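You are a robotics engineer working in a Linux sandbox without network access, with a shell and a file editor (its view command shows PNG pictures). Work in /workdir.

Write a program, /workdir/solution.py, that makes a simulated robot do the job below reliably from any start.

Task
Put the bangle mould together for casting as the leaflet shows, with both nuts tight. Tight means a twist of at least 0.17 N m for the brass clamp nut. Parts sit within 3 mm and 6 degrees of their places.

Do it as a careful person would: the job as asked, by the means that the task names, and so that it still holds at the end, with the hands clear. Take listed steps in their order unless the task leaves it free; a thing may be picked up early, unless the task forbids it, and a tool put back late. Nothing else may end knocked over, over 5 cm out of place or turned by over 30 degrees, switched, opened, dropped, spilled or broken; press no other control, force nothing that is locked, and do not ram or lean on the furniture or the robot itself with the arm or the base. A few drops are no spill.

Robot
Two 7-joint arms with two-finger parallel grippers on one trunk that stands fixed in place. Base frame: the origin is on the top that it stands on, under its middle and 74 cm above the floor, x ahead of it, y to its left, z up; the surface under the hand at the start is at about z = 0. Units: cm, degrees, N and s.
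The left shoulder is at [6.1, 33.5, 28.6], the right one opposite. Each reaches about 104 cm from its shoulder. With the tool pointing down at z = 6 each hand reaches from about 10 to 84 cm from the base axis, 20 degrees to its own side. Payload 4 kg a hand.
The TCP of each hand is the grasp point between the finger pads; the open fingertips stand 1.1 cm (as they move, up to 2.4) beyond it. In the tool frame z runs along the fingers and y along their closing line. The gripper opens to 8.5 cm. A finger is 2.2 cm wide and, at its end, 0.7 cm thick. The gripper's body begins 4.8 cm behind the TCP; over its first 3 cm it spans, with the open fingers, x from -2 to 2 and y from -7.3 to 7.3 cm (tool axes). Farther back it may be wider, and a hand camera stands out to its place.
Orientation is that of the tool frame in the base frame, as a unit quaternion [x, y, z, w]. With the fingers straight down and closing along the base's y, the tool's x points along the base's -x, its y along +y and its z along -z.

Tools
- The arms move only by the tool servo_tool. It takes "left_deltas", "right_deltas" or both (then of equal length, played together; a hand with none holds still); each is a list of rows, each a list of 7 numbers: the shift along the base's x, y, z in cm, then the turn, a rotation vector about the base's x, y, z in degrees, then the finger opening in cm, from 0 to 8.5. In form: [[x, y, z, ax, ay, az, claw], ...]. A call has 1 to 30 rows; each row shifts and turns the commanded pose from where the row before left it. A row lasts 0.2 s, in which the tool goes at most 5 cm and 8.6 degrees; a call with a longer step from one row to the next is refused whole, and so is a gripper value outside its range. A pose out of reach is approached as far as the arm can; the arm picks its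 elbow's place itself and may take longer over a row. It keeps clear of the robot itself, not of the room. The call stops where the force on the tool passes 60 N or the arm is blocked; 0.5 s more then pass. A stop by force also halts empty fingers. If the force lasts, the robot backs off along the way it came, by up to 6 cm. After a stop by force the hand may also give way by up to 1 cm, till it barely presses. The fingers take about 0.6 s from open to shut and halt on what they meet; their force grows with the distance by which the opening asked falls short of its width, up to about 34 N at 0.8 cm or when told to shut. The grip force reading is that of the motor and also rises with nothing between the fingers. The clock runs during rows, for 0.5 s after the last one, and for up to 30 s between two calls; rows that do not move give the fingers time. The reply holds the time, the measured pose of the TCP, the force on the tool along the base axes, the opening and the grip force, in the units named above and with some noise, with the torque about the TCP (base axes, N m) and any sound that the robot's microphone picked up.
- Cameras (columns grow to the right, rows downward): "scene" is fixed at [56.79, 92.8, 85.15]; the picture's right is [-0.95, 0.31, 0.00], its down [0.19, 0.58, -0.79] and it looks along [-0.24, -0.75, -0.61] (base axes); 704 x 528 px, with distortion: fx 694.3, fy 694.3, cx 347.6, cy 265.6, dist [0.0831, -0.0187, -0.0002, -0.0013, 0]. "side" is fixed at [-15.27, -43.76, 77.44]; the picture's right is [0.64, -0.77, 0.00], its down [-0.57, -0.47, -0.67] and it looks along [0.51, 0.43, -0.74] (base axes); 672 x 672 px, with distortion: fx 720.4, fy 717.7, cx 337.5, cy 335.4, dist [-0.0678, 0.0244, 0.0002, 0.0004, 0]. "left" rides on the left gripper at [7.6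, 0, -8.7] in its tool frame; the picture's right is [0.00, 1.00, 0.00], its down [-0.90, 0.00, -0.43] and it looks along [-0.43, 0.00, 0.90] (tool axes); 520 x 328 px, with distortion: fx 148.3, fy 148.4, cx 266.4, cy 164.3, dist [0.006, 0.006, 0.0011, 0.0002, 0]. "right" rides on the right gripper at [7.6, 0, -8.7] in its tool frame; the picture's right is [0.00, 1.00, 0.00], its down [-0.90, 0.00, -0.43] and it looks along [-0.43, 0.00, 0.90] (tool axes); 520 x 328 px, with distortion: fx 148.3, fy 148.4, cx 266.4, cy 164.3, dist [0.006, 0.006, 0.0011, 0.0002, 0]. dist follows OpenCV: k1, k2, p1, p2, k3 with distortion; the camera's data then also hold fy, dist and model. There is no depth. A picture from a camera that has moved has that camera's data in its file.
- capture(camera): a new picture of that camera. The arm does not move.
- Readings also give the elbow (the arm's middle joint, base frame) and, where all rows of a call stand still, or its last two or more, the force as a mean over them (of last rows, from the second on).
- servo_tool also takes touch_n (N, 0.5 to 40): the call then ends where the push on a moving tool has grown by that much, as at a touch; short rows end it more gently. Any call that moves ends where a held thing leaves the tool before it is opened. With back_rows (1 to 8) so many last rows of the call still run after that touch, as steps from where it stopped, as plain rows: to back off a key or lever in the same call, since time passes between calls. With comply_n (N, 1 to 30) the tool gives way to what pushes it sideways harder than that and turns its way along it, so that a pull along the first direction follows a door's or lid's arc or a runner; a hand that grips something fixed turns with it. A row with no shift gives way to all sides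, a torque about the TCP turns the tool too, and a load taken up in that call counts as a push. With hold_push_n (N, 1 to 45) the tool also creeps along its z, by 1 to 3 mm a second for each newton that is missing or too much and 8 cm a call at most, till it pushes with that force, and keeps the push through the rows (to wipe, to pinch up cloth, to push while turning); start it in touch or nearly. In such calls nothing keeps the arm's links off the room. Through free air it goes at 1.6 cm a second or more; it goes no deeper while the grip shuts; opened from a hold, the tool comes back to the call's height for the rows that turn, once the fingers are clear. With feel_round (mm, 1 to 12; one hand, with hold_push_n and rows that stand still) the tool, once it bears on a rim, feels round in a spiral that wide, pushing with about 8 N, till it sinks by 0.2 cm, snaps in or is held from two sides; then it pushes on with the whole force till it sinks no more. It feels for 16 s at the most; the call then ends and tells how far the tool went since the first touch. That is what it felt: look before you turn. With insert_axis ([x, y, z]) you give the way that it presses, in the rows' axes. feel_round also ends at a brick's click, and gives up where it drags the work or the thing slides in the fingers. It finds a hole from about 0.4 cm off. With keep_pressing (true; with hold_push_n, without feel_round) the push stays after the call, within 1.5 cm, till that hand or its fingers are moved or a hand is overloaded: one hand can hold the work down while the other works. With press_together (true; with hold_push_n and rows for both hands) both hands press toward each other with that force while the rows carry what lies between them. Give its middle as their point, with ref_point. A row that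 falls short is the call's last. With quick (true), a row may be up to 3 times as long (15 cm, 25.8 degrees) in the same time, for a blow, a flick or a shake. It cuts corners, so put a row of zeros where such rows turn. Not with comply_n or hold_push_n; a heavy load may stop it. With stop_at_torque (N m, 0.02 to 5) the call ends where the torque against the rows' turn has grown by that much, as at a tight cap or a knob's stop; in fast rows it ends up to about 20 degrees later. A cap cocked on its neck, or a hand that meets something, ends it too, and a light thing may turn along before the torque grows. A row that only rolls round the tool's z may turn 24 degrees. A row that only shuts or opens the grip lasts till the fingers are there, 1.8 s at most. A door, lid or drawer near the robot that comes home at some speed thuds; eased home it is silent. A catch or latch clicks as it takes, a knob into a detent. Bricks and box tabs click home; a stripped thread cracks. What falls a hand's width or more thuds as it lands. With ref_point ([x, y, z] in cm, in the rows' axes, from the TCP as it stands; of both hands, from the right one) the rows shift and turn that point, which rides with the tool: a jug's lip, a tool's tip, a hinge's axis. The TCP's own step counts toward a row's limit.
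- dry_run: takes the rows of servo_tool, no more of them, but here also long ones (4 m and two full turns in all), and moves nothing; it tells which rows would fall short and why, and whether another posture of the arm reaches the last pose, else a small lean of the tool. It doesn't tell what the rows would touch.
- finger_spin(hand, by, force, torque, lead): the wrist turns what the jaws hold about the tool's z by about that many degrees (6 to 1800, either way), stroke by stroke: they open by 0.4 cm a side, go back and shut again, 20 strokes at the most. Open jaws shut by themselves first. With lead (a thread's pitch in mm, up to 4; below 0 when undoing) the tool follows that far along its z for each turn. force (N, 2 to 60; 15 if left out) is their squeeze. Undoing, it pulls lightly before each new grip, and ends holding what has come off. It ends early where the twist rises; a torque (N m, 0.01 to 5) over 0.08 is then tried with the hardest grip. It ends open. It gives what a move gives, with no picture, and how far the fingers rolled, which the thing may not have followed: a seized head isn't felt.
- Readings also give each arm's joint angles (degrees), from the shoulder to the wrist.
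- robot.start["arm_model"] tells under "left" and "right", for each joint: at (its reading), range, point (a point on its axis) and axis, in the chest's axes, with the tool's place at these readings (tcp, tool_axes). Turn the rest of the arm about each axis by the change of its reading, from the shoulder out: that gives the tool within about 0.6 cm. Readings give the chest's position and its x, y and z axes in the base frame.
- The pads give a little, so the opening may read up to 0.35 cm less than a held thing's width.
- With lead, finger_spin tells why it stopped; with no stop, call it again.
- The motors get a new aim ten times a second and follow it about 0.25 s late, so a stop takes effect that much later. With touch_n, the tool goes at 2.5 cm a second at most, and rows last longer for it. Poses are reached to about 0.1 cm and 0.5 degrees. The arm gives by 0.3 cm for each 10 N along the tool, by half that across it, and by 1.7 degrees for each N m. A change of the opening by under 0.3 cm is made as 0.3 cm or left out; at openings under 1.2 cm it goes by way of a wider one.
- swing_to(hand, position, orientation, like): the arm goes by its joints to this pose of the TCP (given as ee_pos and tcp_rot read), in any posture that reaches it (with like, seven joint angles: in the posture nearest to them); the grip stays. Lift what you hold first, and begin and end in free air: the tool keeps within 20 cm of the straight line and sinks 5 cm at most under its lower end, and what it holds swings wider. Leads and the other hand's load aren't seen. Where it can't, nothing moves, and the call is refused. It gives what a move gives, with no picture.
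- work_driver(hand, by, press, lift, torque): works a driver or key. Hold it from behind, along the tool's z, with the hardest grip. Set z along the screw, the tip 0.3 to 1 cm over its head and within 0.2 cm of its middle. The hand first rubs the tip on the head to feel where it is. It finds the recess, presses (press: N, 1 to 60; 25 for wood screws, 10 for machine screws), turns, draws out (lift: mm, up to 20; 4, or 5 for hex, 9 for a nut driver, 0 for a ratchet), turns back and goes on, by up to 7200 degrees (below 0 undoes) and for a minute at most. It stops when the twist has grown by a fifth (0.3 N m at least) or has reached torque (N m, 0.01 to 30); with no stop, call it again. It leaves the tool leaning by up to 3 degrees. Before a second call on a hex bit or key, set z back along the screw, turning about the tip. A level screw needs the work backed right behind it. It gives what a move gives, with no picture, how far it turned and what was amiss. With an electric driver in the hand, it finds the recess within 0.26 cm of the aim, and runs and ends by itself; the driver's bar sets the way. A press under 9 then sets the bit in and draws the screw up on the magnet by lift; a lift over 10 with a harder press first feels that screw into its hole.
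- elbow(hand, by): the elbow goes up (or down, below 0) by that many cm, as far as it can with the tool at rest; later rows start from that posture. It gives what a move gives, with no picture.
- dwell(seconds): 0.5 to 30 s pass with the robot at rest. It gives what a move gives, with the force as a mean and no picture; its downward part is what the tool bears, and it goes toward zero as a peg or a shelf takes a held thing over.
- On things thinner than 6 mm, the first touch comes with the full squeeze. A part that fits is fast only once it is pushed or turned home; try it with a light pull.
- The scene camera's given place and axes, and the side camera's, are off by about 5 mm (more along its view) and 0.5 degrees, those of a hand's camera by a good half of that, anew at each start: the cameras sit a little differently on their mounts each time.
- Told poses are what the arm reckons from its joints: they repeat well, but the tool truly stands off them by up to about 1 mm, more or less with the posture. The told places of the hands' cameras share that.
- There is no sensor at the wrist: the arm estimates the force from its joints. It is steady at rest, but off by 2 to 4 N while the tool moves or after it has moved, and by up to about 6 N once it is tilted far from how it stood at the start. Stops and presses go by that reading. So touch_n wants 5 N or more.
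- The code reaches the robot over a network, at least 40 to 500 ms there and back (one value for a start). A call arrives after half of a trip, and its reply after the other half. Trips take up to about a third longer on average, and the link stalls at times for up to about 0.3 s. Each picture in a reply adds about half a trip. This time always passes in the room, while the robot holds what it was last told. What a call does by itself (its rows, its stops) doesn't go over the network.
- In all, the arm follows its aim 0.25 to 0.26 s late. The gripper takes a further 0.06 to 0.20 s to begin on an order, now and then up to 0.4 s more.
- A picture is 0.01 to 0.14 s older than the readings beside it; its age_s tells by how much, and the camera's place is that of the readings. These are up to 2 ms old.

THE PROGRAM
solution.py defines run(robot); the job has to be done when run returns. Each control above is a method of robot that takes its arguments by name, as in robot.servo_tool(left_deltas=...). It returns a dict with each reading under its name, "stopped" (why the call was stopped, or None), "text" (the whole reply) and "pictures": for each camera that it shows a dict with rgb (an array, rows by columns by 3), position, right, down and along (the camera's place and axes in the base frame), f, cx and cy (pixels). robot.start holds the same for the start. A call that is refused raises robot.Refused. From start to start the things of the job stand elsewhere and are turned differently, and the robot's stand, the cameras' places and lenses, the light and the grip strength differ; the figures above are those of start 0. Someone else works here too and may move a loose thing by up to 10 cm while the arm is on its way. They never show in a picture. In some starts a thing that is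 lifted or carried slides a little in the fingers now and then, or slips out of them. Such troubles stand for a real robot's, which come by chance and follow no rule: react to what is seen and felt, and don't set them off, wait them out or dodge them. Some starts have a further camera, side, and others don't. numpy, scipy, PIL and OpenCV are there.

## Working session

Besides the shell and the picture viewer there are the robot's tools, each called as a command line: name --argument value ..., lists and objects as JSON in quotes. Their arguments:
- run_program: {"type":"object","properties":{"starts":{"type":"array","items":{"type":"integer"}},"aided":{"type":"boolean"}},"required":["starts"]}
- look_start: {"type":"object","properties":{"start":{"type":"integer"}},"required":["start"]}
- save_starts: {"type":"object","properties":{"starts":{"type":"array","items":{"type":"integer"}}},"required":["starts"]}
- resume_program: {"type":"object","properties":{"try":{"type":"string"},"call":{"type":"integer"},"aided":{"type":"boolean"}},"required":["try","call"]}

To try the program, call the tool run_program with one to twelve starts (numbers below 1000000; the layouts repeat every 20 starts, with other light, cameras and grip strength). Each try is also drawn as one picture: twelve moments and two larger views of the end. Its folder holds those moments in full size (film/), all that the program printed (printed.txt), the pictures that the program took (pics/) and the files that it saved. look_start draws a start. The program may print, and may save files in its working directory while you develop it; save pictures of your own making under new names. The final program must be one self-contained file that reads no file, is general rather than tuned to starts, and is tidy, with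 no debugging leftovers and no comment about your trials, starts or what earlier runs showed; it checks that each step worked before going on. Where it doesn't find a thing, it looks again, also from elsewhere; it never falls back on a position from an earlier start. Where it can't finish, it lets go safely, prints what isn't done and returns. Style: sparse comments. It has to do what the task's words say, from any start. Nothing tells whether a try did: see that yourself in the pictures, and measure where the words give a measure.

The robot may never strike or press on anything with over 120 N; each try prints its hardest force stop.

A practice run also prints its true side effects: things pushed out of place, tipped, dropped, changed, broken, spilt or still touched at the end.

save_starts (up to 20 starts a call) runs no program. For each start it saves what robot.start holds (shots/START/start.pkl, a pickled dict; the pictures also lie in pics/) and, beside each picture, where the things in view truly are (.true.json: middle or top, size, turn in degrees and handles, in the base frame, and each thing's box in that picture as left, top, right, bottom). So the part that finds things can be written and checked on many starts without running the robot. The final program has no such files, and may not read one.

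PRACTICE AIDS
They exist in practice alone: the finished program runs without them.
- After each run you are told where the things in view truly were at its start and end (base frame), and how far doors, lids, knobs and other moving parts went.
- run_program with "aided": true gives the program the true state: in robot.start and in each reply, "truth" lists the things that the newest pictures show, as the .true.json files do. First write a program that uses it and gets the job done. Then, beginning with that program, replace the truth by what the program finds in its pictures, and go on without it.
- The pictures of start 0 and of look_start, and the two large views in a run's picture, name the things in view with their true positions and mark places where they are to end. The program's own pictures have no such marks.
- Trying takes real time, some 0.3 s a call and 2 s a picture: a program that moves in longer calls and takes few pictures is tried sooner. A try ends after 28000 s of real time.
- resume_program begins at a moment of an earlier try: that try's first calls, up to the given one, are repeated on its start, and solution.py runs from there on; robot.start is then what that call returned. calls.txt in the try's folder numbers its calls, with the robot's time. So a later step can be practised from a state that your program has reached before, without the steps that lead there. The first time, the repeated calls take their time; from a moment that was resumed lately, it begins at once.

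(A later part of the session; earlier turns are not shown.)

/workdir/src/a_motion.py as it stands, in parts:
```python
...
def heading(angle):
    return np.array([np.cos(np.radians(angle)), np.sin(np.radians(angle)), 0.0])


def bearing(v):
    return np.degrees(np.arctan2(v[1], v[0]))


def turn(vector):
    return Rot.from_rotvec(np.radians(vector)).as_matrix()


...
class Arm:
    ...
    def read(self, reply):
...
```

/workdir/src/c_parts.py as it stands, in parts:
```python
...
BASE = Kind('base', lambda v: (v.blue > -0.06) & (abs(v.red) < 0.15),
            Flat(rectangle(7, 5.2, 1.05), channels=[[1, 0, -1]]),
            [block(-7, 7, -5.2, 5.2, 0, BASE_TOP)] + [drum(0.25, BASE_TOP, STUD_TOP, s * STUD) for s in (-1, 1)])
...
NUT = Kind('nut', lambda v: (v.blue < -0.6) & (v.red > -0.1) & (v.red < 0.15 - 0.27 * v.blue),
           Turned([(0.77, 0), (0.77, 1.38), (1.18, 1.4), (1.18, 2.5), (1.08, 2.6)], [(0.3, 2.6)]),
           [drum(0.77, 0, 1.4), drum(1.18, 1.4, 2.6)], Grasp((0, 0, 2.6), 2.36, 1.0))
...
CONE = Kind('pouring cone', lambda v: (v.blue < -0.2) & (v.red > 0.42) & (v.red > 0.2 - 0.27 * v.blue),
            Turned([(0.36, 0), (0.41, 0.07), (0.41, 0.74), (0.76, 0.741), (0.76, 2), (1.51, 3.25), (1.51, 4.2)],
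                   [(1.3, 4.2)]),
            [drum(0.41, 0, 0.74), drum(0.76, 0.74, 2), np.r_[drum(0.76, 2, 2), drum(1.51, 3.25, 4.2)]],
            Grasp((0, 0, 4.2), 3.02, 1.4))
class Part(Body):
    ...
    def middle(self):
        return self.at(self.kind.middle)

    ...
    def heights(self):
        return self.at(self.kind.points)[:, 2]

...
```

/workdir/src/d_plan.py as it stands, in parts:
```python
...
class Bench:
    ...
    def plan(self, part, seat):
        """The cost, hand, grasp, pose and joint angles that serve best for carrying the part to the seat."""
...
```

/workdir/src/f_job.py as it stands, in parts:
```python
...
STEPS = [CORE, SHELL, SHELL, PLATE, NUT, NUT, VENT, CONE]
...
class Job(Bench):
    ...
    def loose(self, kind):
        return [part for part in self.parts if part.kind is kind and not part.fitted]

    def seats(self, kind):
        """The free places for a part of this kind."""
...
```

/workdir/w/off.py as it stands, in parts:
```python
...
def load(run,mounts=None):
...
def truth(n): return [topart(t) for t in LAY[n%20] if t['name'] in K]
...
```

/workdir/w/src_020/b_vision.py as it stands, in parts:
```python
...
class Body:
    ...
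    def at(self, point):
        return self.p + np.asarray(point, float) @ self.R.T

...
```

View /workdir/w/a.png

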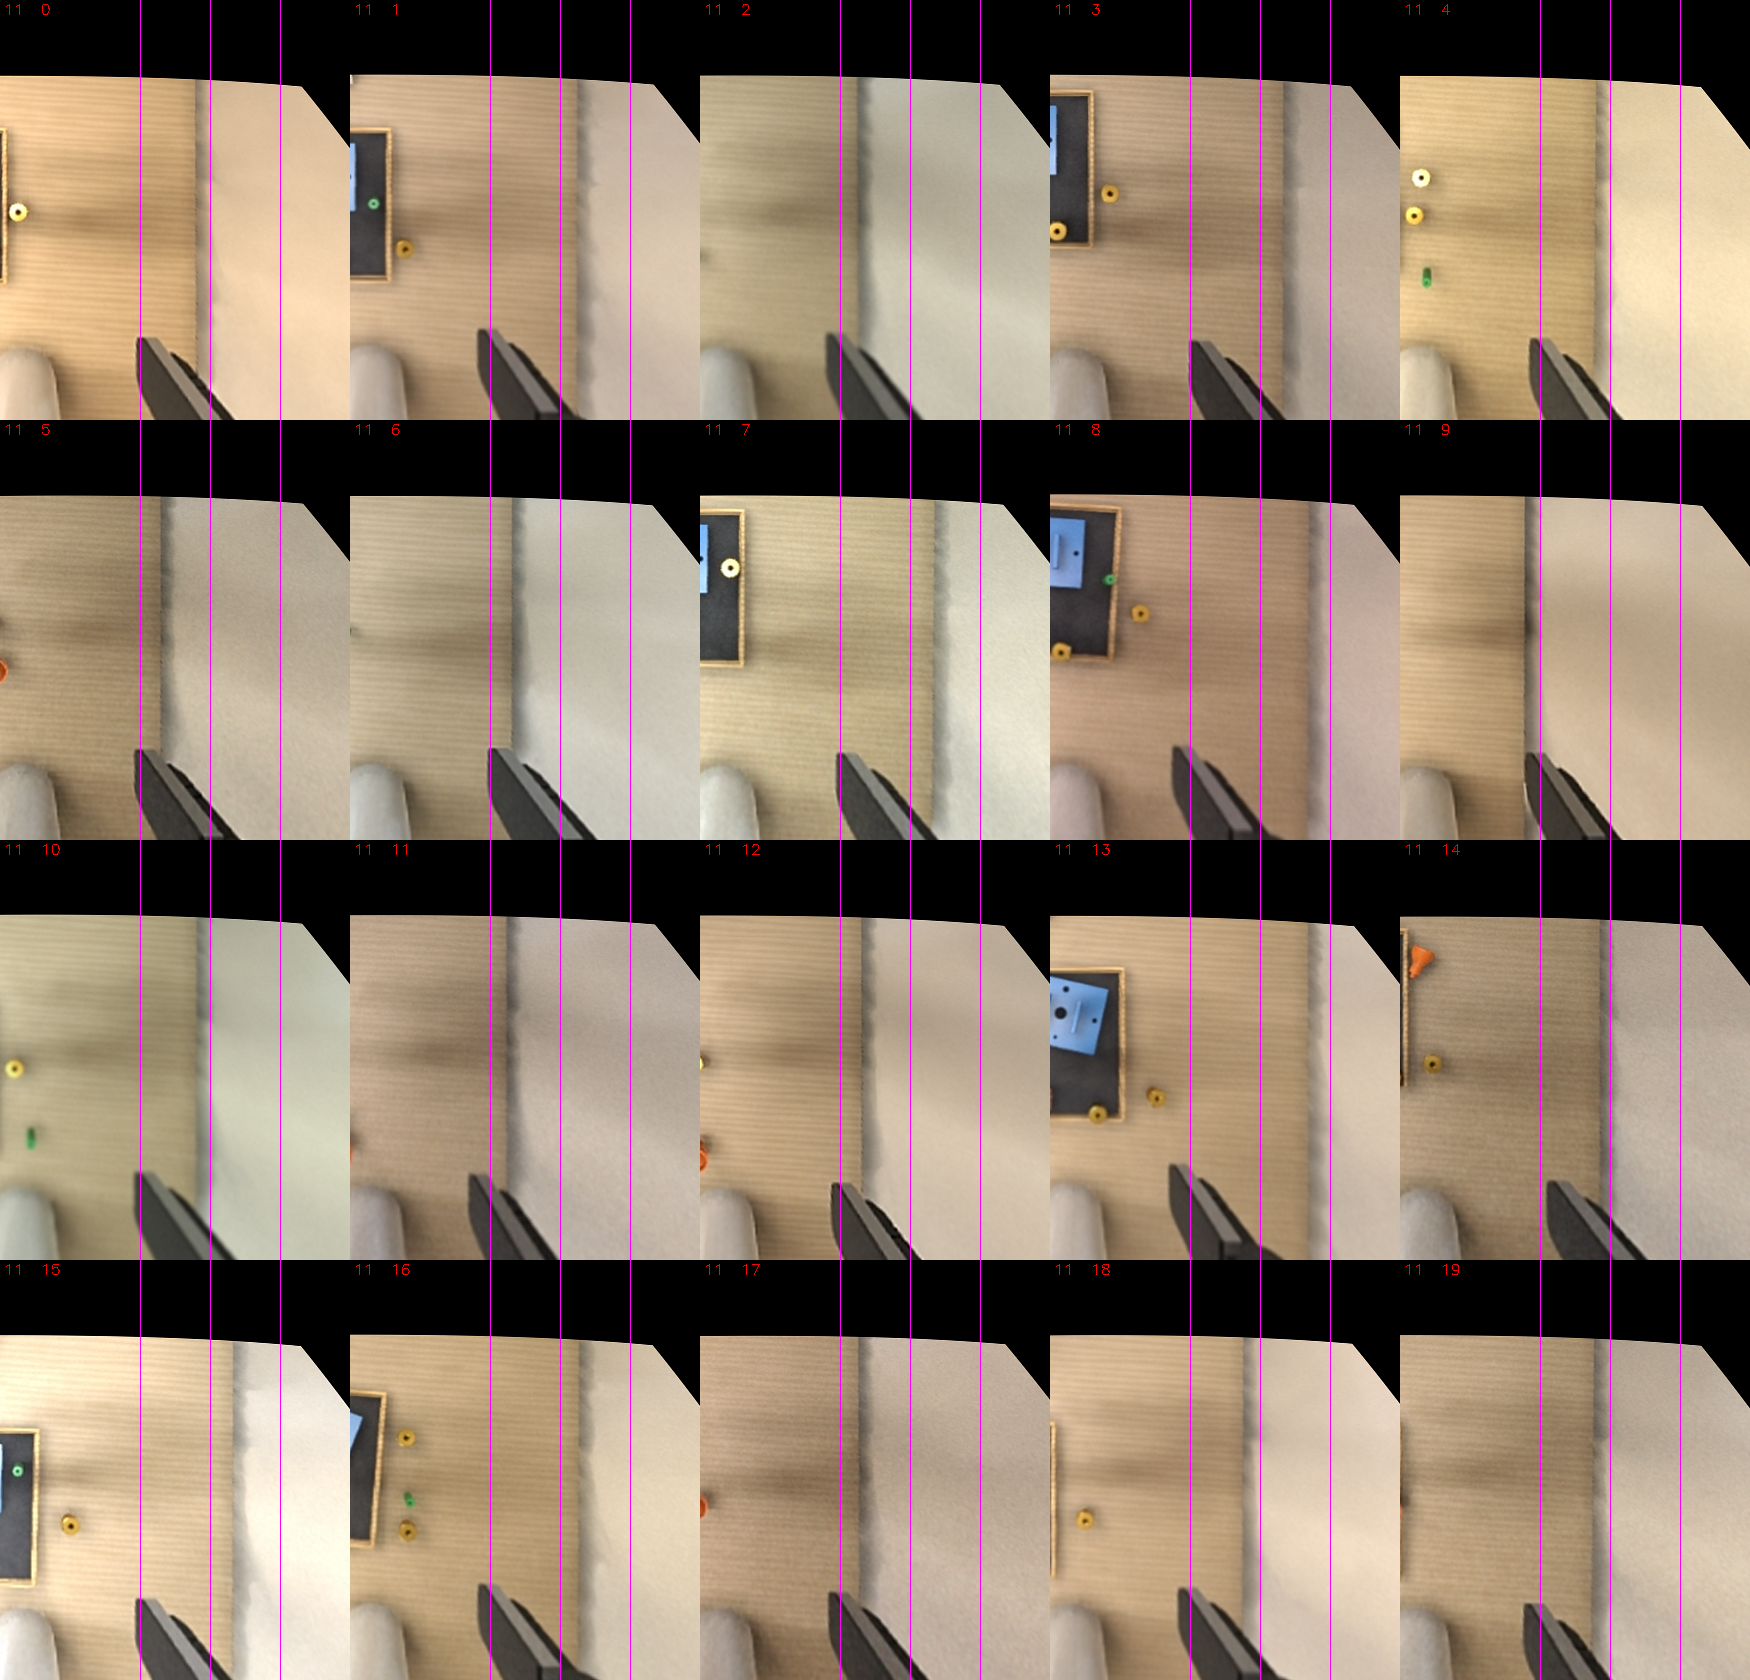

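```bash
cd /workdir; cat > w/t35.py <<'E'
# coverage of displaced parts: t35.py seed count [wall]
exec(open('w/off.py').read())
def note(*a): pass
log=pickle.load(open('runs/017_start42/log.pkl','rb'));rob=types.SimpleNamespace(start=log[0][2])
WALL=[58,63,53,63,58,53,53,63,67,48,58,53,53,67,58,63,63,53,58,58]
def sample(rng):
    while 1:
        n=int(rng.integers(20));job=Job(rob);job.parts=truth(n)
        for p in job.parts:
            if p.kind is BASE: p.p[2]=0
        job.front=max([38]+[p.middle[0]+7 for p in job.parts]);job.sides=max([46]+[abs(p.middle[1])+6 for p in job.parts])
        if hasattr(job,'edges'): job.edges=np.array([-WALL[n],60.])
        step=rng.integers(8)
        for kind in STEPS[:step]:
            part=job.loose(kind)[0];seat=job.seats(kind)[0]
            if kind.big: job.vacated.append(np.r_[part.middle[:2],.5])
            part.p,part.R,part.fitted=seat.p,turn([0,0,seat.yaw]),True
        kind=STEPS[step];L=job.loose(kind);part=L[rng.integers(len(L))]
        c=part.middle+rng.uniform(3,10)*heading(rng.uniform(0,360));z=min(.5,max(0,part.heights.min()))
        if not kind.big and (not part.upright or rng.random()<(.2 if kind is NUT else .7)):
            part.R=turn([0,0,rng.uniform(0,360)])@turn([0,76 if kind is CONE else 80 if kind is NUT else 90,0])
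        part.p=part.p+c-part.middle;part.p[2]+=z-part.heights.min()
        P=part.at(kind.points)[:,:2];O=np.concatenate([o.at(o.kind.points)[:,:2] for o in job.parts if o is not part])
        if np.linalg.norm(P[:,None]-O,axis=2).min()<1.5 or np.hypot(P[:,0]-6.1,abs(P[:,1])-33.5).min()<6 or np.hypot(*P.T).min()<9: continue
        if any(np.linalg.norm((o.middle-part.middle)[:2])<5 for o in job.parts if o.kind.big and o is not part): continue
        return n,job,part
if __name__=='__main__':
    rng=np.random.default_rng(int(sys.argv[1]));bad=0;N=int(sys.argv[2])
    for i in range(N):
        n,job,part=sample(rng);t=time.time()
        if len(sys.argv)>3 and i not in map(int,sys.argv[3].split(',')): continue
        r=job.plan(part,None)
        ok=np.isfinite(r[0]) or any(np.isfinite(job.plan(part,s)[0]) for s in job.seats(part.kind))
        if not ok or len(sys.argv)>3: bad+=not ok;print(i,n,part.kind.name,part.middle.round(1),'up' if part.upright else 'ax%.0f'%bearing(part.R[:,2]),'yaw%.0f'%part.yaw,'%.1fs'%(time.time()-t),*((r[0].round(1),r[1].side,r[2].turned,r[3]) if np.isfinite(r[0]) else ()),flush=True)
    print(bad,'of',N)
E
(OMP_NUM_THREADS=1 python w/t35.py 1 500 > w/o1.txt 2>&1 &) ; sleep 420; cat w/o1.txt
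```

```text
12 16 nut [ 38.6 -44.6   1.4] up yaw-173 2.2s
47 5 nut [ 38.  -27.    1.4] up yaw40 3.9s
79 0 plate [ 43.4 -17.2   1.3] up yaw-90 2.6s
87 15 plate [ 38.7 -24.2   1.3] up yaw-91 2.3s
91 16 nut [ 42.2 -43.    1.1] ax136 yaw136 1.9s
95 10 vent tube [ 25.4 -41.1   0.6] ax-75 yaw-75 1.9s
125 5 pouring cone [ 34.5 -31.    1.2] ax91 yaw91 1.7s
172 2 pouring cone [ 36.8 -26.    1.7] ax-89 yaw-89 2.2s
189 14 pouring cone [ 48.3 -30.    1.2] ax-142 yaw-142 1.7s
195 18 nut [ 20.7 -44.5   1.4] up yaw-53 1.4s
196 10 vent tube [ 16.1 -40.    0.6] ax-102 yaw-102 1.4s
200 12 plate [ 39.1 -14.1   1.3] up yaw-90 2.8s
245 2 half shell [36.5 36.3  1.5] up yaw-179 5.4s
257 13 nut [ 30.1 -51.8   1.4] up yaw-40 1.4s
272 10 vent tube [ 17.4 -31.1   0.6] ax141 yaw141 2.1s
297 5 nut [ 37.8 -24.5   1.1] ax11 yaw11 2.7s
304 16 vent tube [ 32.2 -42.    0.6] ax124 yaw124 1.5s
310 13 nut [ 20.2 -47.1   1.4] up yaw-40 1.9s
313 14 pouring cone [ 49.4 -36.2   1.2] ax-79 yaw-79 1.7s
326 13 nut [ 17.7 -49.9   1.4] up yaw-40 1.3s
354 8 nut [ 35.1 -46.1   1.1] ax-69 yaw-69 1.6s
358 8 nut [ 37.8 -46.    1.1] ax-3 yaw-3 1.5s
363 14 nut [ 25.6 -42.3   1.1] ax10 yaw10 1.8s
366 15 nut [ 19.6 -46.3   1.4] up yaw-9 1.7s
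374 9 core [13.2 39.4  2.5] up yaw-94 1.4s
381 13 nut [ 22.1 -48.2   1.4] up yaw-40 1.4s
384 13 nut [ 22.  -53.1   1.4] up yaw-40 1.8s
403 5 half shell [30.2 43.2  1.5] up yaw-84 4.6s
410 19 nut [ 37.2 -28.7   1.6] ax100 yaw100 1.6s
423 16 nut [ 33.5 -47.4   1.1] ax49 yaw49 2.0s
441 18 nut [ 15.5 -38.1   1.1] ax169 yaw169 2.5s
450 16 vent tube [ 33.4 -40.3   0.6] ax165 yaw165 1.4s
471 19 nut [ 36.  -31.5   1.6] ax-100 yaw-100 1.7s
476 19 half shell [29.8 38.9  1.5] up yaw92 4.1s
490 14 pouring cone [ 49.1 -29.    1.2] ax123 yaw123 1.6s
35 of 500
```

```bash
cd /workdir; ls; ls w src; wc -l src/*; cat w/build.sh
```

```text
__pycache__
pics
runs
shots
solution.py
src
start0
w
src:
a_motion.py
b_vision.py
c_parts.py
d_plan.py
e_find.py
f_job.py

w:
a.png
b.png
build.sh
c.png
col.pkl
dbg.py
e1.py
e2.py
e3.py
e4.py
ed.py
grab.py
head.py
layouts.pkl
m003.pkl
m_scene0.png
m_scene1.png
m_side0.png
m_side1.png
mont.py
n.sh
nospin.py
o1.txt
o2.txt
off.py
p.sh
replay.py
s.sh
src_020
st
st.py
states.pkl
t1.py
t10.py
t11.py
t12.py
t13.py
t14.py
t15.py
t16.py
t17.py
t18.py
t19.py
t2.py
t20.py
t21.py
t22.py
t23.py
t24.py
t25.py
t26.py
t27.py
t28.py
t29.py
t3.py
t30.py
t31.py
t32.py
t33.py
t34.py
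t35.py
t4.py
t5.py
t6.py
t7.py
t8.py
t9.py
tab.py
vis.py
x3.py
x4.py
x5.py
x6.py
x7.py
x8.py
  210 src/a_motion.py
  240 src/b_vision.py
  163 src/c_parts.py
  164 src/d_plan.py
  168 src/e_find.py
  575 src/f_job.py
 1520 total
#!/bin/bash
# build.sh [extra files...]  : development build
cat src/a_motion.py src/b_vision.py src/c_parts.py src/d_plan.py src/e_find.py src/f_job.py "$@" w/dbg.py > solution.py
python -m py_compile solution.py
```

```bash
cd /workdir; cat src/a_motion.py src/b_vision.py
```

```text
import contextlib
import copy
import functools
import itertools

import cv2
import numpy as np
from scipy.ndimage import gaussian_filter1d
from scipy.spatial.transform import Rotation as Rot

UP = np.array([0.0, 0.0, 1.0])


class Trouble(Exception):
    """A step did not work out."""


class Refusal(Trouble):
    """A move could not be made, and no harm is done."""


# ---------------------------------------------------------------- geometry

def wrap(angle):
    return (angle + 180.0) % 360.0 - 180.0


def unit(v):
    return v / np.maximum(np.linalg.norm(v, axis=-1, keepdims=True), 1e-9)


def heading(angle):
    return np.array([np.cos(np.radians(angle)), np.sin(np.radians(angle)), 0.0])


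def bearing(v):
    return np.degrees(np.arctan2(v[1], v[0]))


def turn(vector):
    return Rot.from_rotvec(np.radians(vector)).as_matrix()


def frame(yaw, lean):
    """Tool axes: fingers down, camera looking along yaw, tips swung that way by lean."""
    cy, sy, cl, sl = (f(np.radians(a)) for a in (yaw, lean) for f in (np.cos, np.sin))
    x = np.stack([-cy * cl, -sy * cl, -sl], -1)
    y = np.stack([-sy, cy, 0 * cy], -1)
    z = np.stack([cy * sl, sy * sl, -cl], -1)
    return np.stack([x, y, z], -1)


def tip_reach(opening):
    """How far the fingertips stand beyond the TCP."""
    return np.sqrt(5.72 ** 2 - (opening / 2 - 0.55) ** 2) - 3.26


def strain(joints):
    """How awkward rows of joint angles are; inf past the safe limits or with the wrist turned over."""
    used = abs(joints) / [150, 110, 165, 142, 150, 112, 162]
    cost = (used ** 8).sum(1) + abs(joints[:, 2]) / 25 + abs(joints[:, 4]) / 90
    over = (joints[:, 5] < 0) & (abs(joints[:, 4]) > 70)
    return np.where((used.max(1) > 1) | (joints[:, 3] < 30) | over, np.inf, cost)


def raised(pose, by):
    return np.asarray(pose, float) + [0, 0, by, 0, 0]


# ---------------------------------------------------------------- arms

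class Arm:
    """One arm. A pose is (x, y, z, yaw, lean)."""

    def __init__(self, robot, side):
        self.robot, self.side = robot, side
        self.sign = 1 if side == 'left' else -1
        model, chest = robot.start['arm_model'][side], np.array(robot.start['chest position'])
        self.zero = np.array(model['at'])
        self.points, self.axes = np.array(model['point']) + chest, unit(np.array(model['axis']))
        self.tcp = np.array(model['tcp']) + chest
        self.tool = Rot.from_matrix(np.array(model['tool_axes']).T).as_matrix()
        self.shoulder = self.points[0] * [1, 1, 0]
        self.claw, self.load = 8.5, None
        self.mount, self.calibrated = np.zeros(6), False
        self.read(robot.start)
        self.aim = self.pose

    def read(self, reply):
        def get(name):
            return np.array(reply[f'{self.side}_{name}'], float)
        self.p, self.R = get('ee_pos'), Rot.from_quat(get('tcp_rot')).as_matrix()
        self.joints, self.force, self.torque = get('joint angles'), get('contact_force'), get('wrist_torque')
        self.opening, self.squeeze = float(get('gripper_width')), float(get('grip_force'))
        yaw = wrap(bearing(self.R[:, 1]) - 90)
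        lean = np.degrees(np.arctan2(self.R[:, 2] @ heading(yaw), -self.R[2, 2]))
        self.pose = np.r_[self.p, yaw, lean]
        return reply

    def chain(self, joints):
        """TCP, tool axes, joint points and joint axes for rows of joint angles."""
        R, t = np.tile(np.eye(3), (len(joints), 1, 1)), np.zeros((len(joints), 3))
        points, axes = [], []
        for point, axis, change in zip(self.points, self.axes, (joints - self.zero).T):
            points.append(R @ point + t)
            axes.append(R @ axis)
            R = R @ turn(change[:, None] * axis)
            t = points[-1] - R @ point
        return R @ self.tcp + t, R @ self.tool, np.stack(points, 1), np.stack(axes, 1)

    def advance(self, joints, poses, free=1.0):
        """One least-motion step of the joints toward the poses, as the arm itself takes it."""
        p, R, points, axes = self.chain(joints)
        wanted = frame(poses[:, 3], poses[:, 4])
        error = np.c_[poses[:, :3] - p, 30 * Rot.from_matrix(wanted @ R.transpose(0, 2, 1)).as_rotvec()]
        J = np.concatenate([np.cross(axes, p[:, None] - points), 30 * axes], 2) * np.reshape(free, (-1, 1))
        step = np.degrees(J @ np.linalg.solve(J.transpose(0, 2, 1) @ J + np.eye(6), error[..., None]))[..., 0]
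        return joints + step / np.maximum(1, abs(step).max(1, keepdims=True) / 25)

    def reach(self, poses, joints):
        """Joint angles for the poses, near the given ones and with the same swivel of the elbow."""
        poses = np.atleast_2d(poses)
        joints = np.broadcast_to(joints, (len(poses), 7))
        for _ in range(16):
            joints = self.advance(joints, poses, [1, 1, 0, 1, 1, 1, 1])
        p, R = self.chain(joints)[:2]
        miss = abs(p - poses[:, :3]).max(1) + 30 * abs(R - frame(poses[:, 3], poses[:, 4])).max((1, 2))
        return np.where(miss[:, None] < 0.3, wrap(joints), 180.0)

    def postures(self, poses):
        """Six postures for each pose: three swivels of the elbow and the wrist either way round."""
        poses = np.repeat(poses, 3, 0)
        toward = bearing((poses[:, :3] - 31 * frame(poses[:, 3], poses[:, 4])[:, :, 2] - self.shoulder).T)
        joints = np.tile([[0.0, 20, swivel, 115, 0, 45, 0] for swivel in (0, 25, -25)], (len(poses) // 3, 1))
        joints[:, 0], joints[:, 6] = -self.sign * toward, 180 - self.sign * (poses[:, 3] - toward)
        joints = self.reach(poses, joints)
        return np.stack([joints, wrap(joints * [1, 1, 1, 1, 1, -1, 1] + [0, 0, 0, 0, 180, 0, 180])], 1).reshape(-1, 7)

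    def call(self, control, **arguments):
        try:
            return self.read(getattr(self.robot, control)(**arguments))
        except self.robot.Refused as refusal:
            raise Refusal(f'the {self.side} arm refused: {refusal}') from None

    def halt(self, why):
        self.aim = self.pose
        raise Trouble(f'the {self.side} arm: {why}')

    def swing(self, pose, joints):
        orientation = Rot.from_matrix(frame(pose[3], pose[4])).as_quat().tolist()
        stopped = self.call('swing_to', hand=self.side, position=pose[:3].tolist(), orientation=orientation,
                            like=joints.tolist())['stopped']
        if stopped or np.linalg.norm(self.p - pose[:3]) > 1:
            self.halt(stopped or 'fell short')
        self.aim = np.array(pose, float)

    def play(self, rows, **options):
        """Run the rows; tells whether they ended at a touch."""
        for first in range(0, len(rows), 30):
            chunk = np.array(rows[first:first + 30], float).tolist()
            stopped = self.call('servo_tool', **{f'{self.side}_deltas': chunk}, **options)['stopped']
            if stopped and (not options or 'measured' in stopped):
                self.halt(stopped)
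            if stopped:
                return True
        return False

    def still(self, count):
        return [[0, 0, 0, 0, 0, 0, self.claw]] * count

    def go(self, pose, step=3.5, **options):
        """Go straight from the commanded pose to this one; tells whether that ended at a touch."""
        span = np.r_[pose[:3] - self.aim[:3], wrap(pose[3:] - self.aim[3:])]
        count = int(max(np.linalg.norm(span[:3]) / step, np.linalg.norm(span[3:]) / 7)) + 1
        frames = frame(*np.linspace(self.aim[3:], self.aim[3:] + span[3:], count + 1).T)
        frames[0] = self.R if self.aim is self.pose else frames[0]
        turns = Rot.from_matrix(frames[1:] @ frames[:-1].transpose(0, 2, 1)).as_rotvec(degrees=True)
        if self.play([[*span[:3] / count, *by, self.claw] for by in turns] + self.still(1), **options):
            self.aim = self.aim + span * ((self.p - self.aim[:3]) @ span[:3]) / max(span[:3] @ span[:3], 1e-6)
            return True
        if np.linalg.norm(self.p - pose[:3]) > 0.8:
            self.halt('fell short')
        self.aim = np.array(pose, float)
        return False

    def spin(self, by, torque, pitch):
        """Turn what stands between the jaws; gives why that stopped early, if it did, and how far the fingers rolled."""
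        reply = self.call('finger_spin', hand=self.side, by=by, force=60, torque=torque, lead=10 * pitch)
        self.aim = self.pose
        return reply['stopped'] or '', abs(reply.get('fingers rolled', 0))

    def unwind(self, yaw, joints):
        """Roll the upright tool back to a yaw, the way round that takes the wrist back to these joint angles."""
        wound = 1.2 * self.sign * (self.joints[6] - joints[6])
        by = wound + wrap(yaw - self.aim[3] - wound)
        count = int(abs(by) / 15) + 1
        self.play([[0, 0, 0, 0, 0, by / count, self.claw]] * count)
        self.aim = np.r_[self.aim[:3], yaw, self.aim[4]]

    def lower(self, pose, step):
        """Go down to the pose, or till something bears the tool; gives the height left to go."""
        touched, left = self.go(pose, step, touch_n=7), self.p[2] - pose[2]
        return max(0.01, left) if touched or left > 0.2 else 0.0

    def grip(self, opening):
        self.claw = float(np.clip(opening, 0, 8.5))
        self.play(self.still(3))

    def holds(self, width):
        return self.squeeze > 6 and -0.4 < self.opening - width < 0.6


# ---------------------------------------------------------------- cameras

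CAMERA_AT = np.array([7.62, 0.0, -8.65])
CAMERA_AXES = turn([0, -25.5, 0]) @ turn([0, 0, 90])


def box(xs, ys, zs):
    return np.array([(x, y, z) for x in xs for y in ys for z in zs], float)


class View:
    """A picture of a hand camera, with the tool's pose when it was taken."""

    def __init__(self, arm, picture):
        self.arm, self.tool_p, self.opening = arm, arm.p, arm.opening
        told = np.array([picture[k] for k in ('right', 'down', 'along')], float).T
        self.tool_R = Rot.from_matrix(told @ CAMERA_AXES.T).as_matrix()
        self.rgb = np.asarray(picture['rgb'], np.float32)
        self.focal = np.array([picture['f'], picture.get('fy', picture['f'])], float)
        self.centre = np.array([picture['cx'], picture['cy']], float)
        self.dist = np.array(picture.get('dist', np.zeros(5)), float)
        self.clear = ~self.hand()
        logs = np.log(cv2.GaussianBlur(self.rgb, (0, 0), 0.7) + 4)
        tint = logs[..., ::2] - logs[..., 1:2]
        palm = self.paint([self.tool_p + box((-2, 2), (-3, 3), (-8, -5.5)) @ self.tool_R.T])
        self.red, self.blue = (tint - np.median(tint[palm], 0)).transpose(2, 0, 1)
        self.light = self.rgb.min(2) / np.percentile(self.rgb.min(2)[self.clear], 80)

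    def camera(self, mount=None):
        mount = self.arm.mount if mount is None else mount
        return (self.tool_p + self.tool_R @ (CAMERA_AT + mount[:3]), self.tool_R @ turn(mount[3:]) @ CAMERA_AXES)

    def project(self, points, mount=None):
        eye, axes = self.camera(mount)
        local = (points - eye) @ axes
        flat = np.clip(local[..., :2] / np.maximum(local[..., 2:], 0.01), -4, 4)
        x, y, (k1, k2, p1, p2, k3) = flat[..., 0], flat[..., 1], self.dist
        r = x * x + y * y
        return self.centre + self.focal * np.stack([x * k + 2 * p1 * x * y + p2 * (r + 2 * x * x),
                                                    y * k + 2 * p2 * x * y + p1 * (r + 2 * y * y)], -1)

    def at_height(self, pixels, z):
        flat = cv2.undistortPoints(((np.reshape(pixels, (-1, 1, 2)) - self.centre) / self.focal),
                                   np.eye(3), self.dist)[:, 0]
        eye, axes = self.camera()
        rays = np.c_[flat, np.ones(len(flat))] @ axes.T
        return eye + rays * ((z - eye[2]) / np.minimum(rays[:, 2], -0.01))[:, None]

    def paint(self, hulls, grow=0):
        mask = np.zeros(self.rgb.shape[:2], np.uint8)
        for hull in hulls:
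            pixels = np.round(self.project(hull) * 8).astype(np.int32)
            cv2.fillConvexPoly(mask, cv2.convexHull(pixels), 1, shift=3)
        return cv2.dilate(mask, cv2.getStructuringElement(cv2.MORPH_ELLIPSE, (2 * grow + 1,) * 2)) > 0

    def without(self, parts):
        """This view, less what the parts cover."""
        view = copy.copy(self)
        view.clear = self.clear & ~self.paint([hull for part in parts for hull in part.hulls()], 2)
        return view

    def stencil(self, kind):
        """This view with white where the picture has that kind of part's colour, and black elsewhere."""
        view = copy.copy(self)
        view.mask = cv2.morphologyEx(kind.colour(self).astype(np.uint8), cv2.MORPH_OPEN, np.ones((3, 3))) > 0
        view.rgb = view.mask[..., None] * np.float32([255, 200, 0])
        return view

    def hand(self):
        """Where the gripper covers the picture."""
        half, tip = self.opening / 2, tip_reach(self.opening)
        hulls = [box((-2, 2), (-4, 4), (-8, -4.9))]
        for s in (-1, 1):
            hulls += [np.r_[box((-1.1, 1.1), (s * half, s * (half + 0.7)), (tip,)),
                            box((-1.1, 1.1), (s * half, s * (half + 1.45)), (tip - 0.8, tip - 3.8))],
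                      np.r_[box((-1.4, 1.4), (s * half, s * (half + 2.4)), (tip - 3.9,)),
                            box((-2, 2), (s * 0.5, s * 7.3), (-7.5,))]]
        hulls = [self.tool_p + hull @ self.tool_R.T for hull in hulls]
        return self.paint(hulls, 2 if self.arm.calibrated else 14)

    def sample(self, image, pixels):
        pixels = np.asarray(pixels, np.float32)
        grid = pixels.reshape(-1, 1, 2) if pixels.ndim == 2 else pixels
        values = cv2.remap(image.astype(np.float32), grid, None, cv2.INTER_LINEAR)
        return values.reshape(pixels.shape[:-1] + image.shape[2:])

    def edges(self, points, tangents, reach, channels):
        """The picture's edges next to the projected points: places, normals and which were found."""
        pixels = self.project(points)
        along = unit(self.project(points + 0.01 * tangents) - pixels)
        normals = along[:, ::-1] * [1, -1]
        offsets = np.arange(-reach - 2, reach + 2.01, 0.25)
        lines = pixels[:, None] + normals[:, None] * offsets[:, None]
        profile = np.mean([self.sample(self.rgb, lines + k * along[:, None]) for k in (-0.7, 0, 0.7)], 0)
        slope = 4 * np.linalg.norm(gaussian_filter1d(profile @ channels.T, 2.5, axis=1, order=1), axis=2)
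        open_ = self.sample(self.clear, lines) > 0.99
        peak = (slope >= np.roll(slope, 1, 1)) & (slope > np.roll(slope, -1, 1)) & (abs(offsets) <= reach) & open_
        row, best = np.arange(len(pixels)), (peak * slope * np.exp(-(offsets / reach) ** 2)).argmax(1)
        before, top, after = slope[row, best - 1], slope[row, best], slope[row, best + 1]
        shift = offsets[best] + 0.125 * (before - after) / np.minimum(before - 2 * top + after, -1e-6)
        seen = self.sample(self.clear, pixels) > 0.99
        return pixels + normals * shift[:, None], normals, seen & peak[row, best] & (top > 4), seen


# ---------------------------------------------------------------- shapes

def line(a, b, trim=0.25):
    a, b = np.array(a, float), np.array(b, float)
    length = np.linalg.norm(b - a)
    steps = np.linspace(trim, length - trim, max(2, int(length / 0.35)))
    return a + unit(b - a) * steps[:, None], np.tile(unit(b - a), (len(steps), 1))


def arc(centre, radius, count, start=0, end=360):
    angles = np.radians(start + (end - start) * (np.arange(count) + 0.5) / count)
    c, s = np.cos(angles), np.sin(angles)
    return centre + radius * np.c_[c, s, 0 * c], np.c_[-s, c, 0 * c]


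def joined(curves):
    return tuple(np.concatenate(part) for part in zip(*curves))


def rectangle(a, b, z):
    corners = [(a, -b, z), (a, b, z), (-a, b, z), (-a, -b, z)]
    return [line(corners[i - 1], corners[i], 0.4) for i in range(4)]


class Flat:
    """A part that is known by the edges of its top face."""

    def __init__(self, curves, channels=np.eye(3)):
        self.points, self.tangents = joined(curves)
        self.channels = np.array(channels, float)

    def outline(self, eye):
        return self.points, self.tangents


class Turned:
    """A part that is round about its z, from (radius, z) pairs; rings are edges on top faces."""

    def __init__(self, profile, rings=(), channels=np.eye(3)):
        self.channels = np.array(channels, float)
        self.radii, self.levels = np.array(profile, float).T
        self.rings, self.height = rings, self.levels[-1]

    def covers(self, eye, points, before=False):
        """Whether the sight lines through the points meet the part."""
        rays = unit(points - eye)
        span = np.hypot(self.height, 2 * self.radii.max())
        depth = np.linspace(-span, -0.15 if before else span, 160)
        path = points[:, None] + rays[:, None] * depth[:, None]
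        radius = np.interp(path[..., 2], self.levels, self.radii, left=-1, right=-1)
        return (np.hypot(path[..., 0], path[..., 1]) < radius).any(1)

    def outline(self, eye):
        curves = [arc([0, 0, z], r, int(14 + 14 * r)) for r, z in zip(self.radii, self.levels)]
        for r0, z0, r1, z1 in zip(self.radii, self.levels, self.radii[1:], self.levels[1:]):
            if z1 - z0 > 0.3:
                cosine = (r0 + (r1 - r0) * (eye[2] - z0) / (z1 - z0)) / max(np.hypot(*eye[:2]), 1e-6)
                for side in (-1, 1) if abs(cosine) < 0.98 else ():
                    out = heading(bearing(eye) + side * np.degrees(np.arccos(cosine)))
                    a, b = r0 * out + z0 * UP, r1 * out + z1 * UP
                    steps = np.linspace(0.15, 0.85, int((z1 - z0) / 0.2) + 1)[:, None]
                    curves.append((a + (b - a) * steps, np.tile(unit(b - a), (len(steps), 1))))
        points, tangents = joined(curves)
        across = 0.05 * unit(np.cross(tangents, points - eye))
        keep = ~(self.covers(eye, points + across) & self.covers(eye, points - across))
        curves = [(points[keep], tangents[keep])]
        for r, z in self.rings:
            if unit(eye - z * UP)[2] > 0.45:
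                points, tangents = arc([0, 0, z], r, int(14 + 14 * r))
                keep = ~self.covers(eye, points + 0.02 * UP, before=True)
                curves.append((points[keep], tangents[keep]))
        return joined(curves)


class Body:
    """A shape at a pose, with the freedom (cm, degrees, along the given axes) that a fit leaves it."""

    def __init__(self, shape, p, R, freedom=(2, 2, 0, 0, 0, 20), axes=None):
        self.shape, self.p, self.R = shape, np.array(p, float), np.array(R, float)
        self.freedom, self.axes = np.array(freedom, float), np.eye(3) if axes is None else axes
        self.pivot, self.match, self.seen = np.zeros(3), 0.0, 0.0

    @property
    def yaw(self):
        return bearing(self.R[:, 0])

    def at(self, point):
        return self.p + np.asarray(point, float) @ self.R.T

    def moved(self, change):
        R = turn(self.axes @ change[3:]) @ self.R
        return self.at(self.pivot) + self.axes @ change[:3] - R @ self.pivot, R


def fit(bodies, views, reaches=(6, 4, 3, 2, 2), calibrate=False):
    """Shift the bodies (and the camera's mount) till their edges lie on those of the pictures."""
    arm = views[0].arm
    spread = np.concatenate([b.freedom for b in bodies] + [np.array([1, 1, 1, 0.5, 0.5, 0.5]) * calibrate])
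    free, state, mount = np.flatnonzero(spread), np.zeros(len(spread)), arm.mount

    def misses(state, k, view, points, targets, normals):
        p, R = bodies[k].moved(state[6 * k:6 * k + 6])
        seen_from = view.arm.mount if view.arm is not arm else mount + state[-6:]
        return ((view.project(p + points @ R.T, seen_from) - targets) * normals).sum(1)

    for reach in reaches:
        pairs, totals = [], np.zeros((len(bodies), 2))
        for k, body in enumerate(bodies):
            p, R = body.moved(state[6 * k:6 * k + 6])
            for view in views:
                points, tangents = body.shape.outline((view.camera()[0] - p) @ R)
                targets, normals, found, seen = view.edges(p + points @ R.T, tangents @ R.T, reach, body.shape.channels)
                totals[k] += seen.sum(), len(seen)
                if found.any():
                    pairs.append((k, view, points[found], targets[found], normals[found]))
        slopes = []
        for pair in pairs:
            base, slope = misses(state, *pair), np.zeros((len(pair[2]), len(state)))
            for i in free[(free // 6 == pair[0]) | (free >= len(state) - 6)]:
                slope[:, i] = (misses(state + 1e-3 * np.eye(len(state))[i], *pair) - base) / 1e-3
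            slopes.append(slope[:, free])
        for _ in range(4 if pairs else 0):
            miss, slope = np.concatenate([misses(state, *pair) for pair in pairs]), np.concatenate(slopes)
            weight = 2 / (1 + (miss / max(0.35, reach / 5)) ** 2)
            state[free] -= np.linalg.solve(slope.T @ (slope * weight[:, None]) + np.diag(spread[free] ** -2.0),
                                           slope.T @ (weight * miss) + state[free] / spread[free] ** 2)
        arm.mount = mount + state[-6:]
    hits = np.zeros(len(bodies))
    for pair in pairs:
        hits[pair[0]] += np.exp(-0.5 * (misses(state, *pair) / 0.6) ** 2).sum()
    for k, body in enumerate(bodies):
        body.p, body.R = body.moved(state[6 * k:6 * k + 6])
        body.match, body.seen = hits[k] / max(totals[k, 0], 8), totals[k, 0] / totals[k, 1]
```

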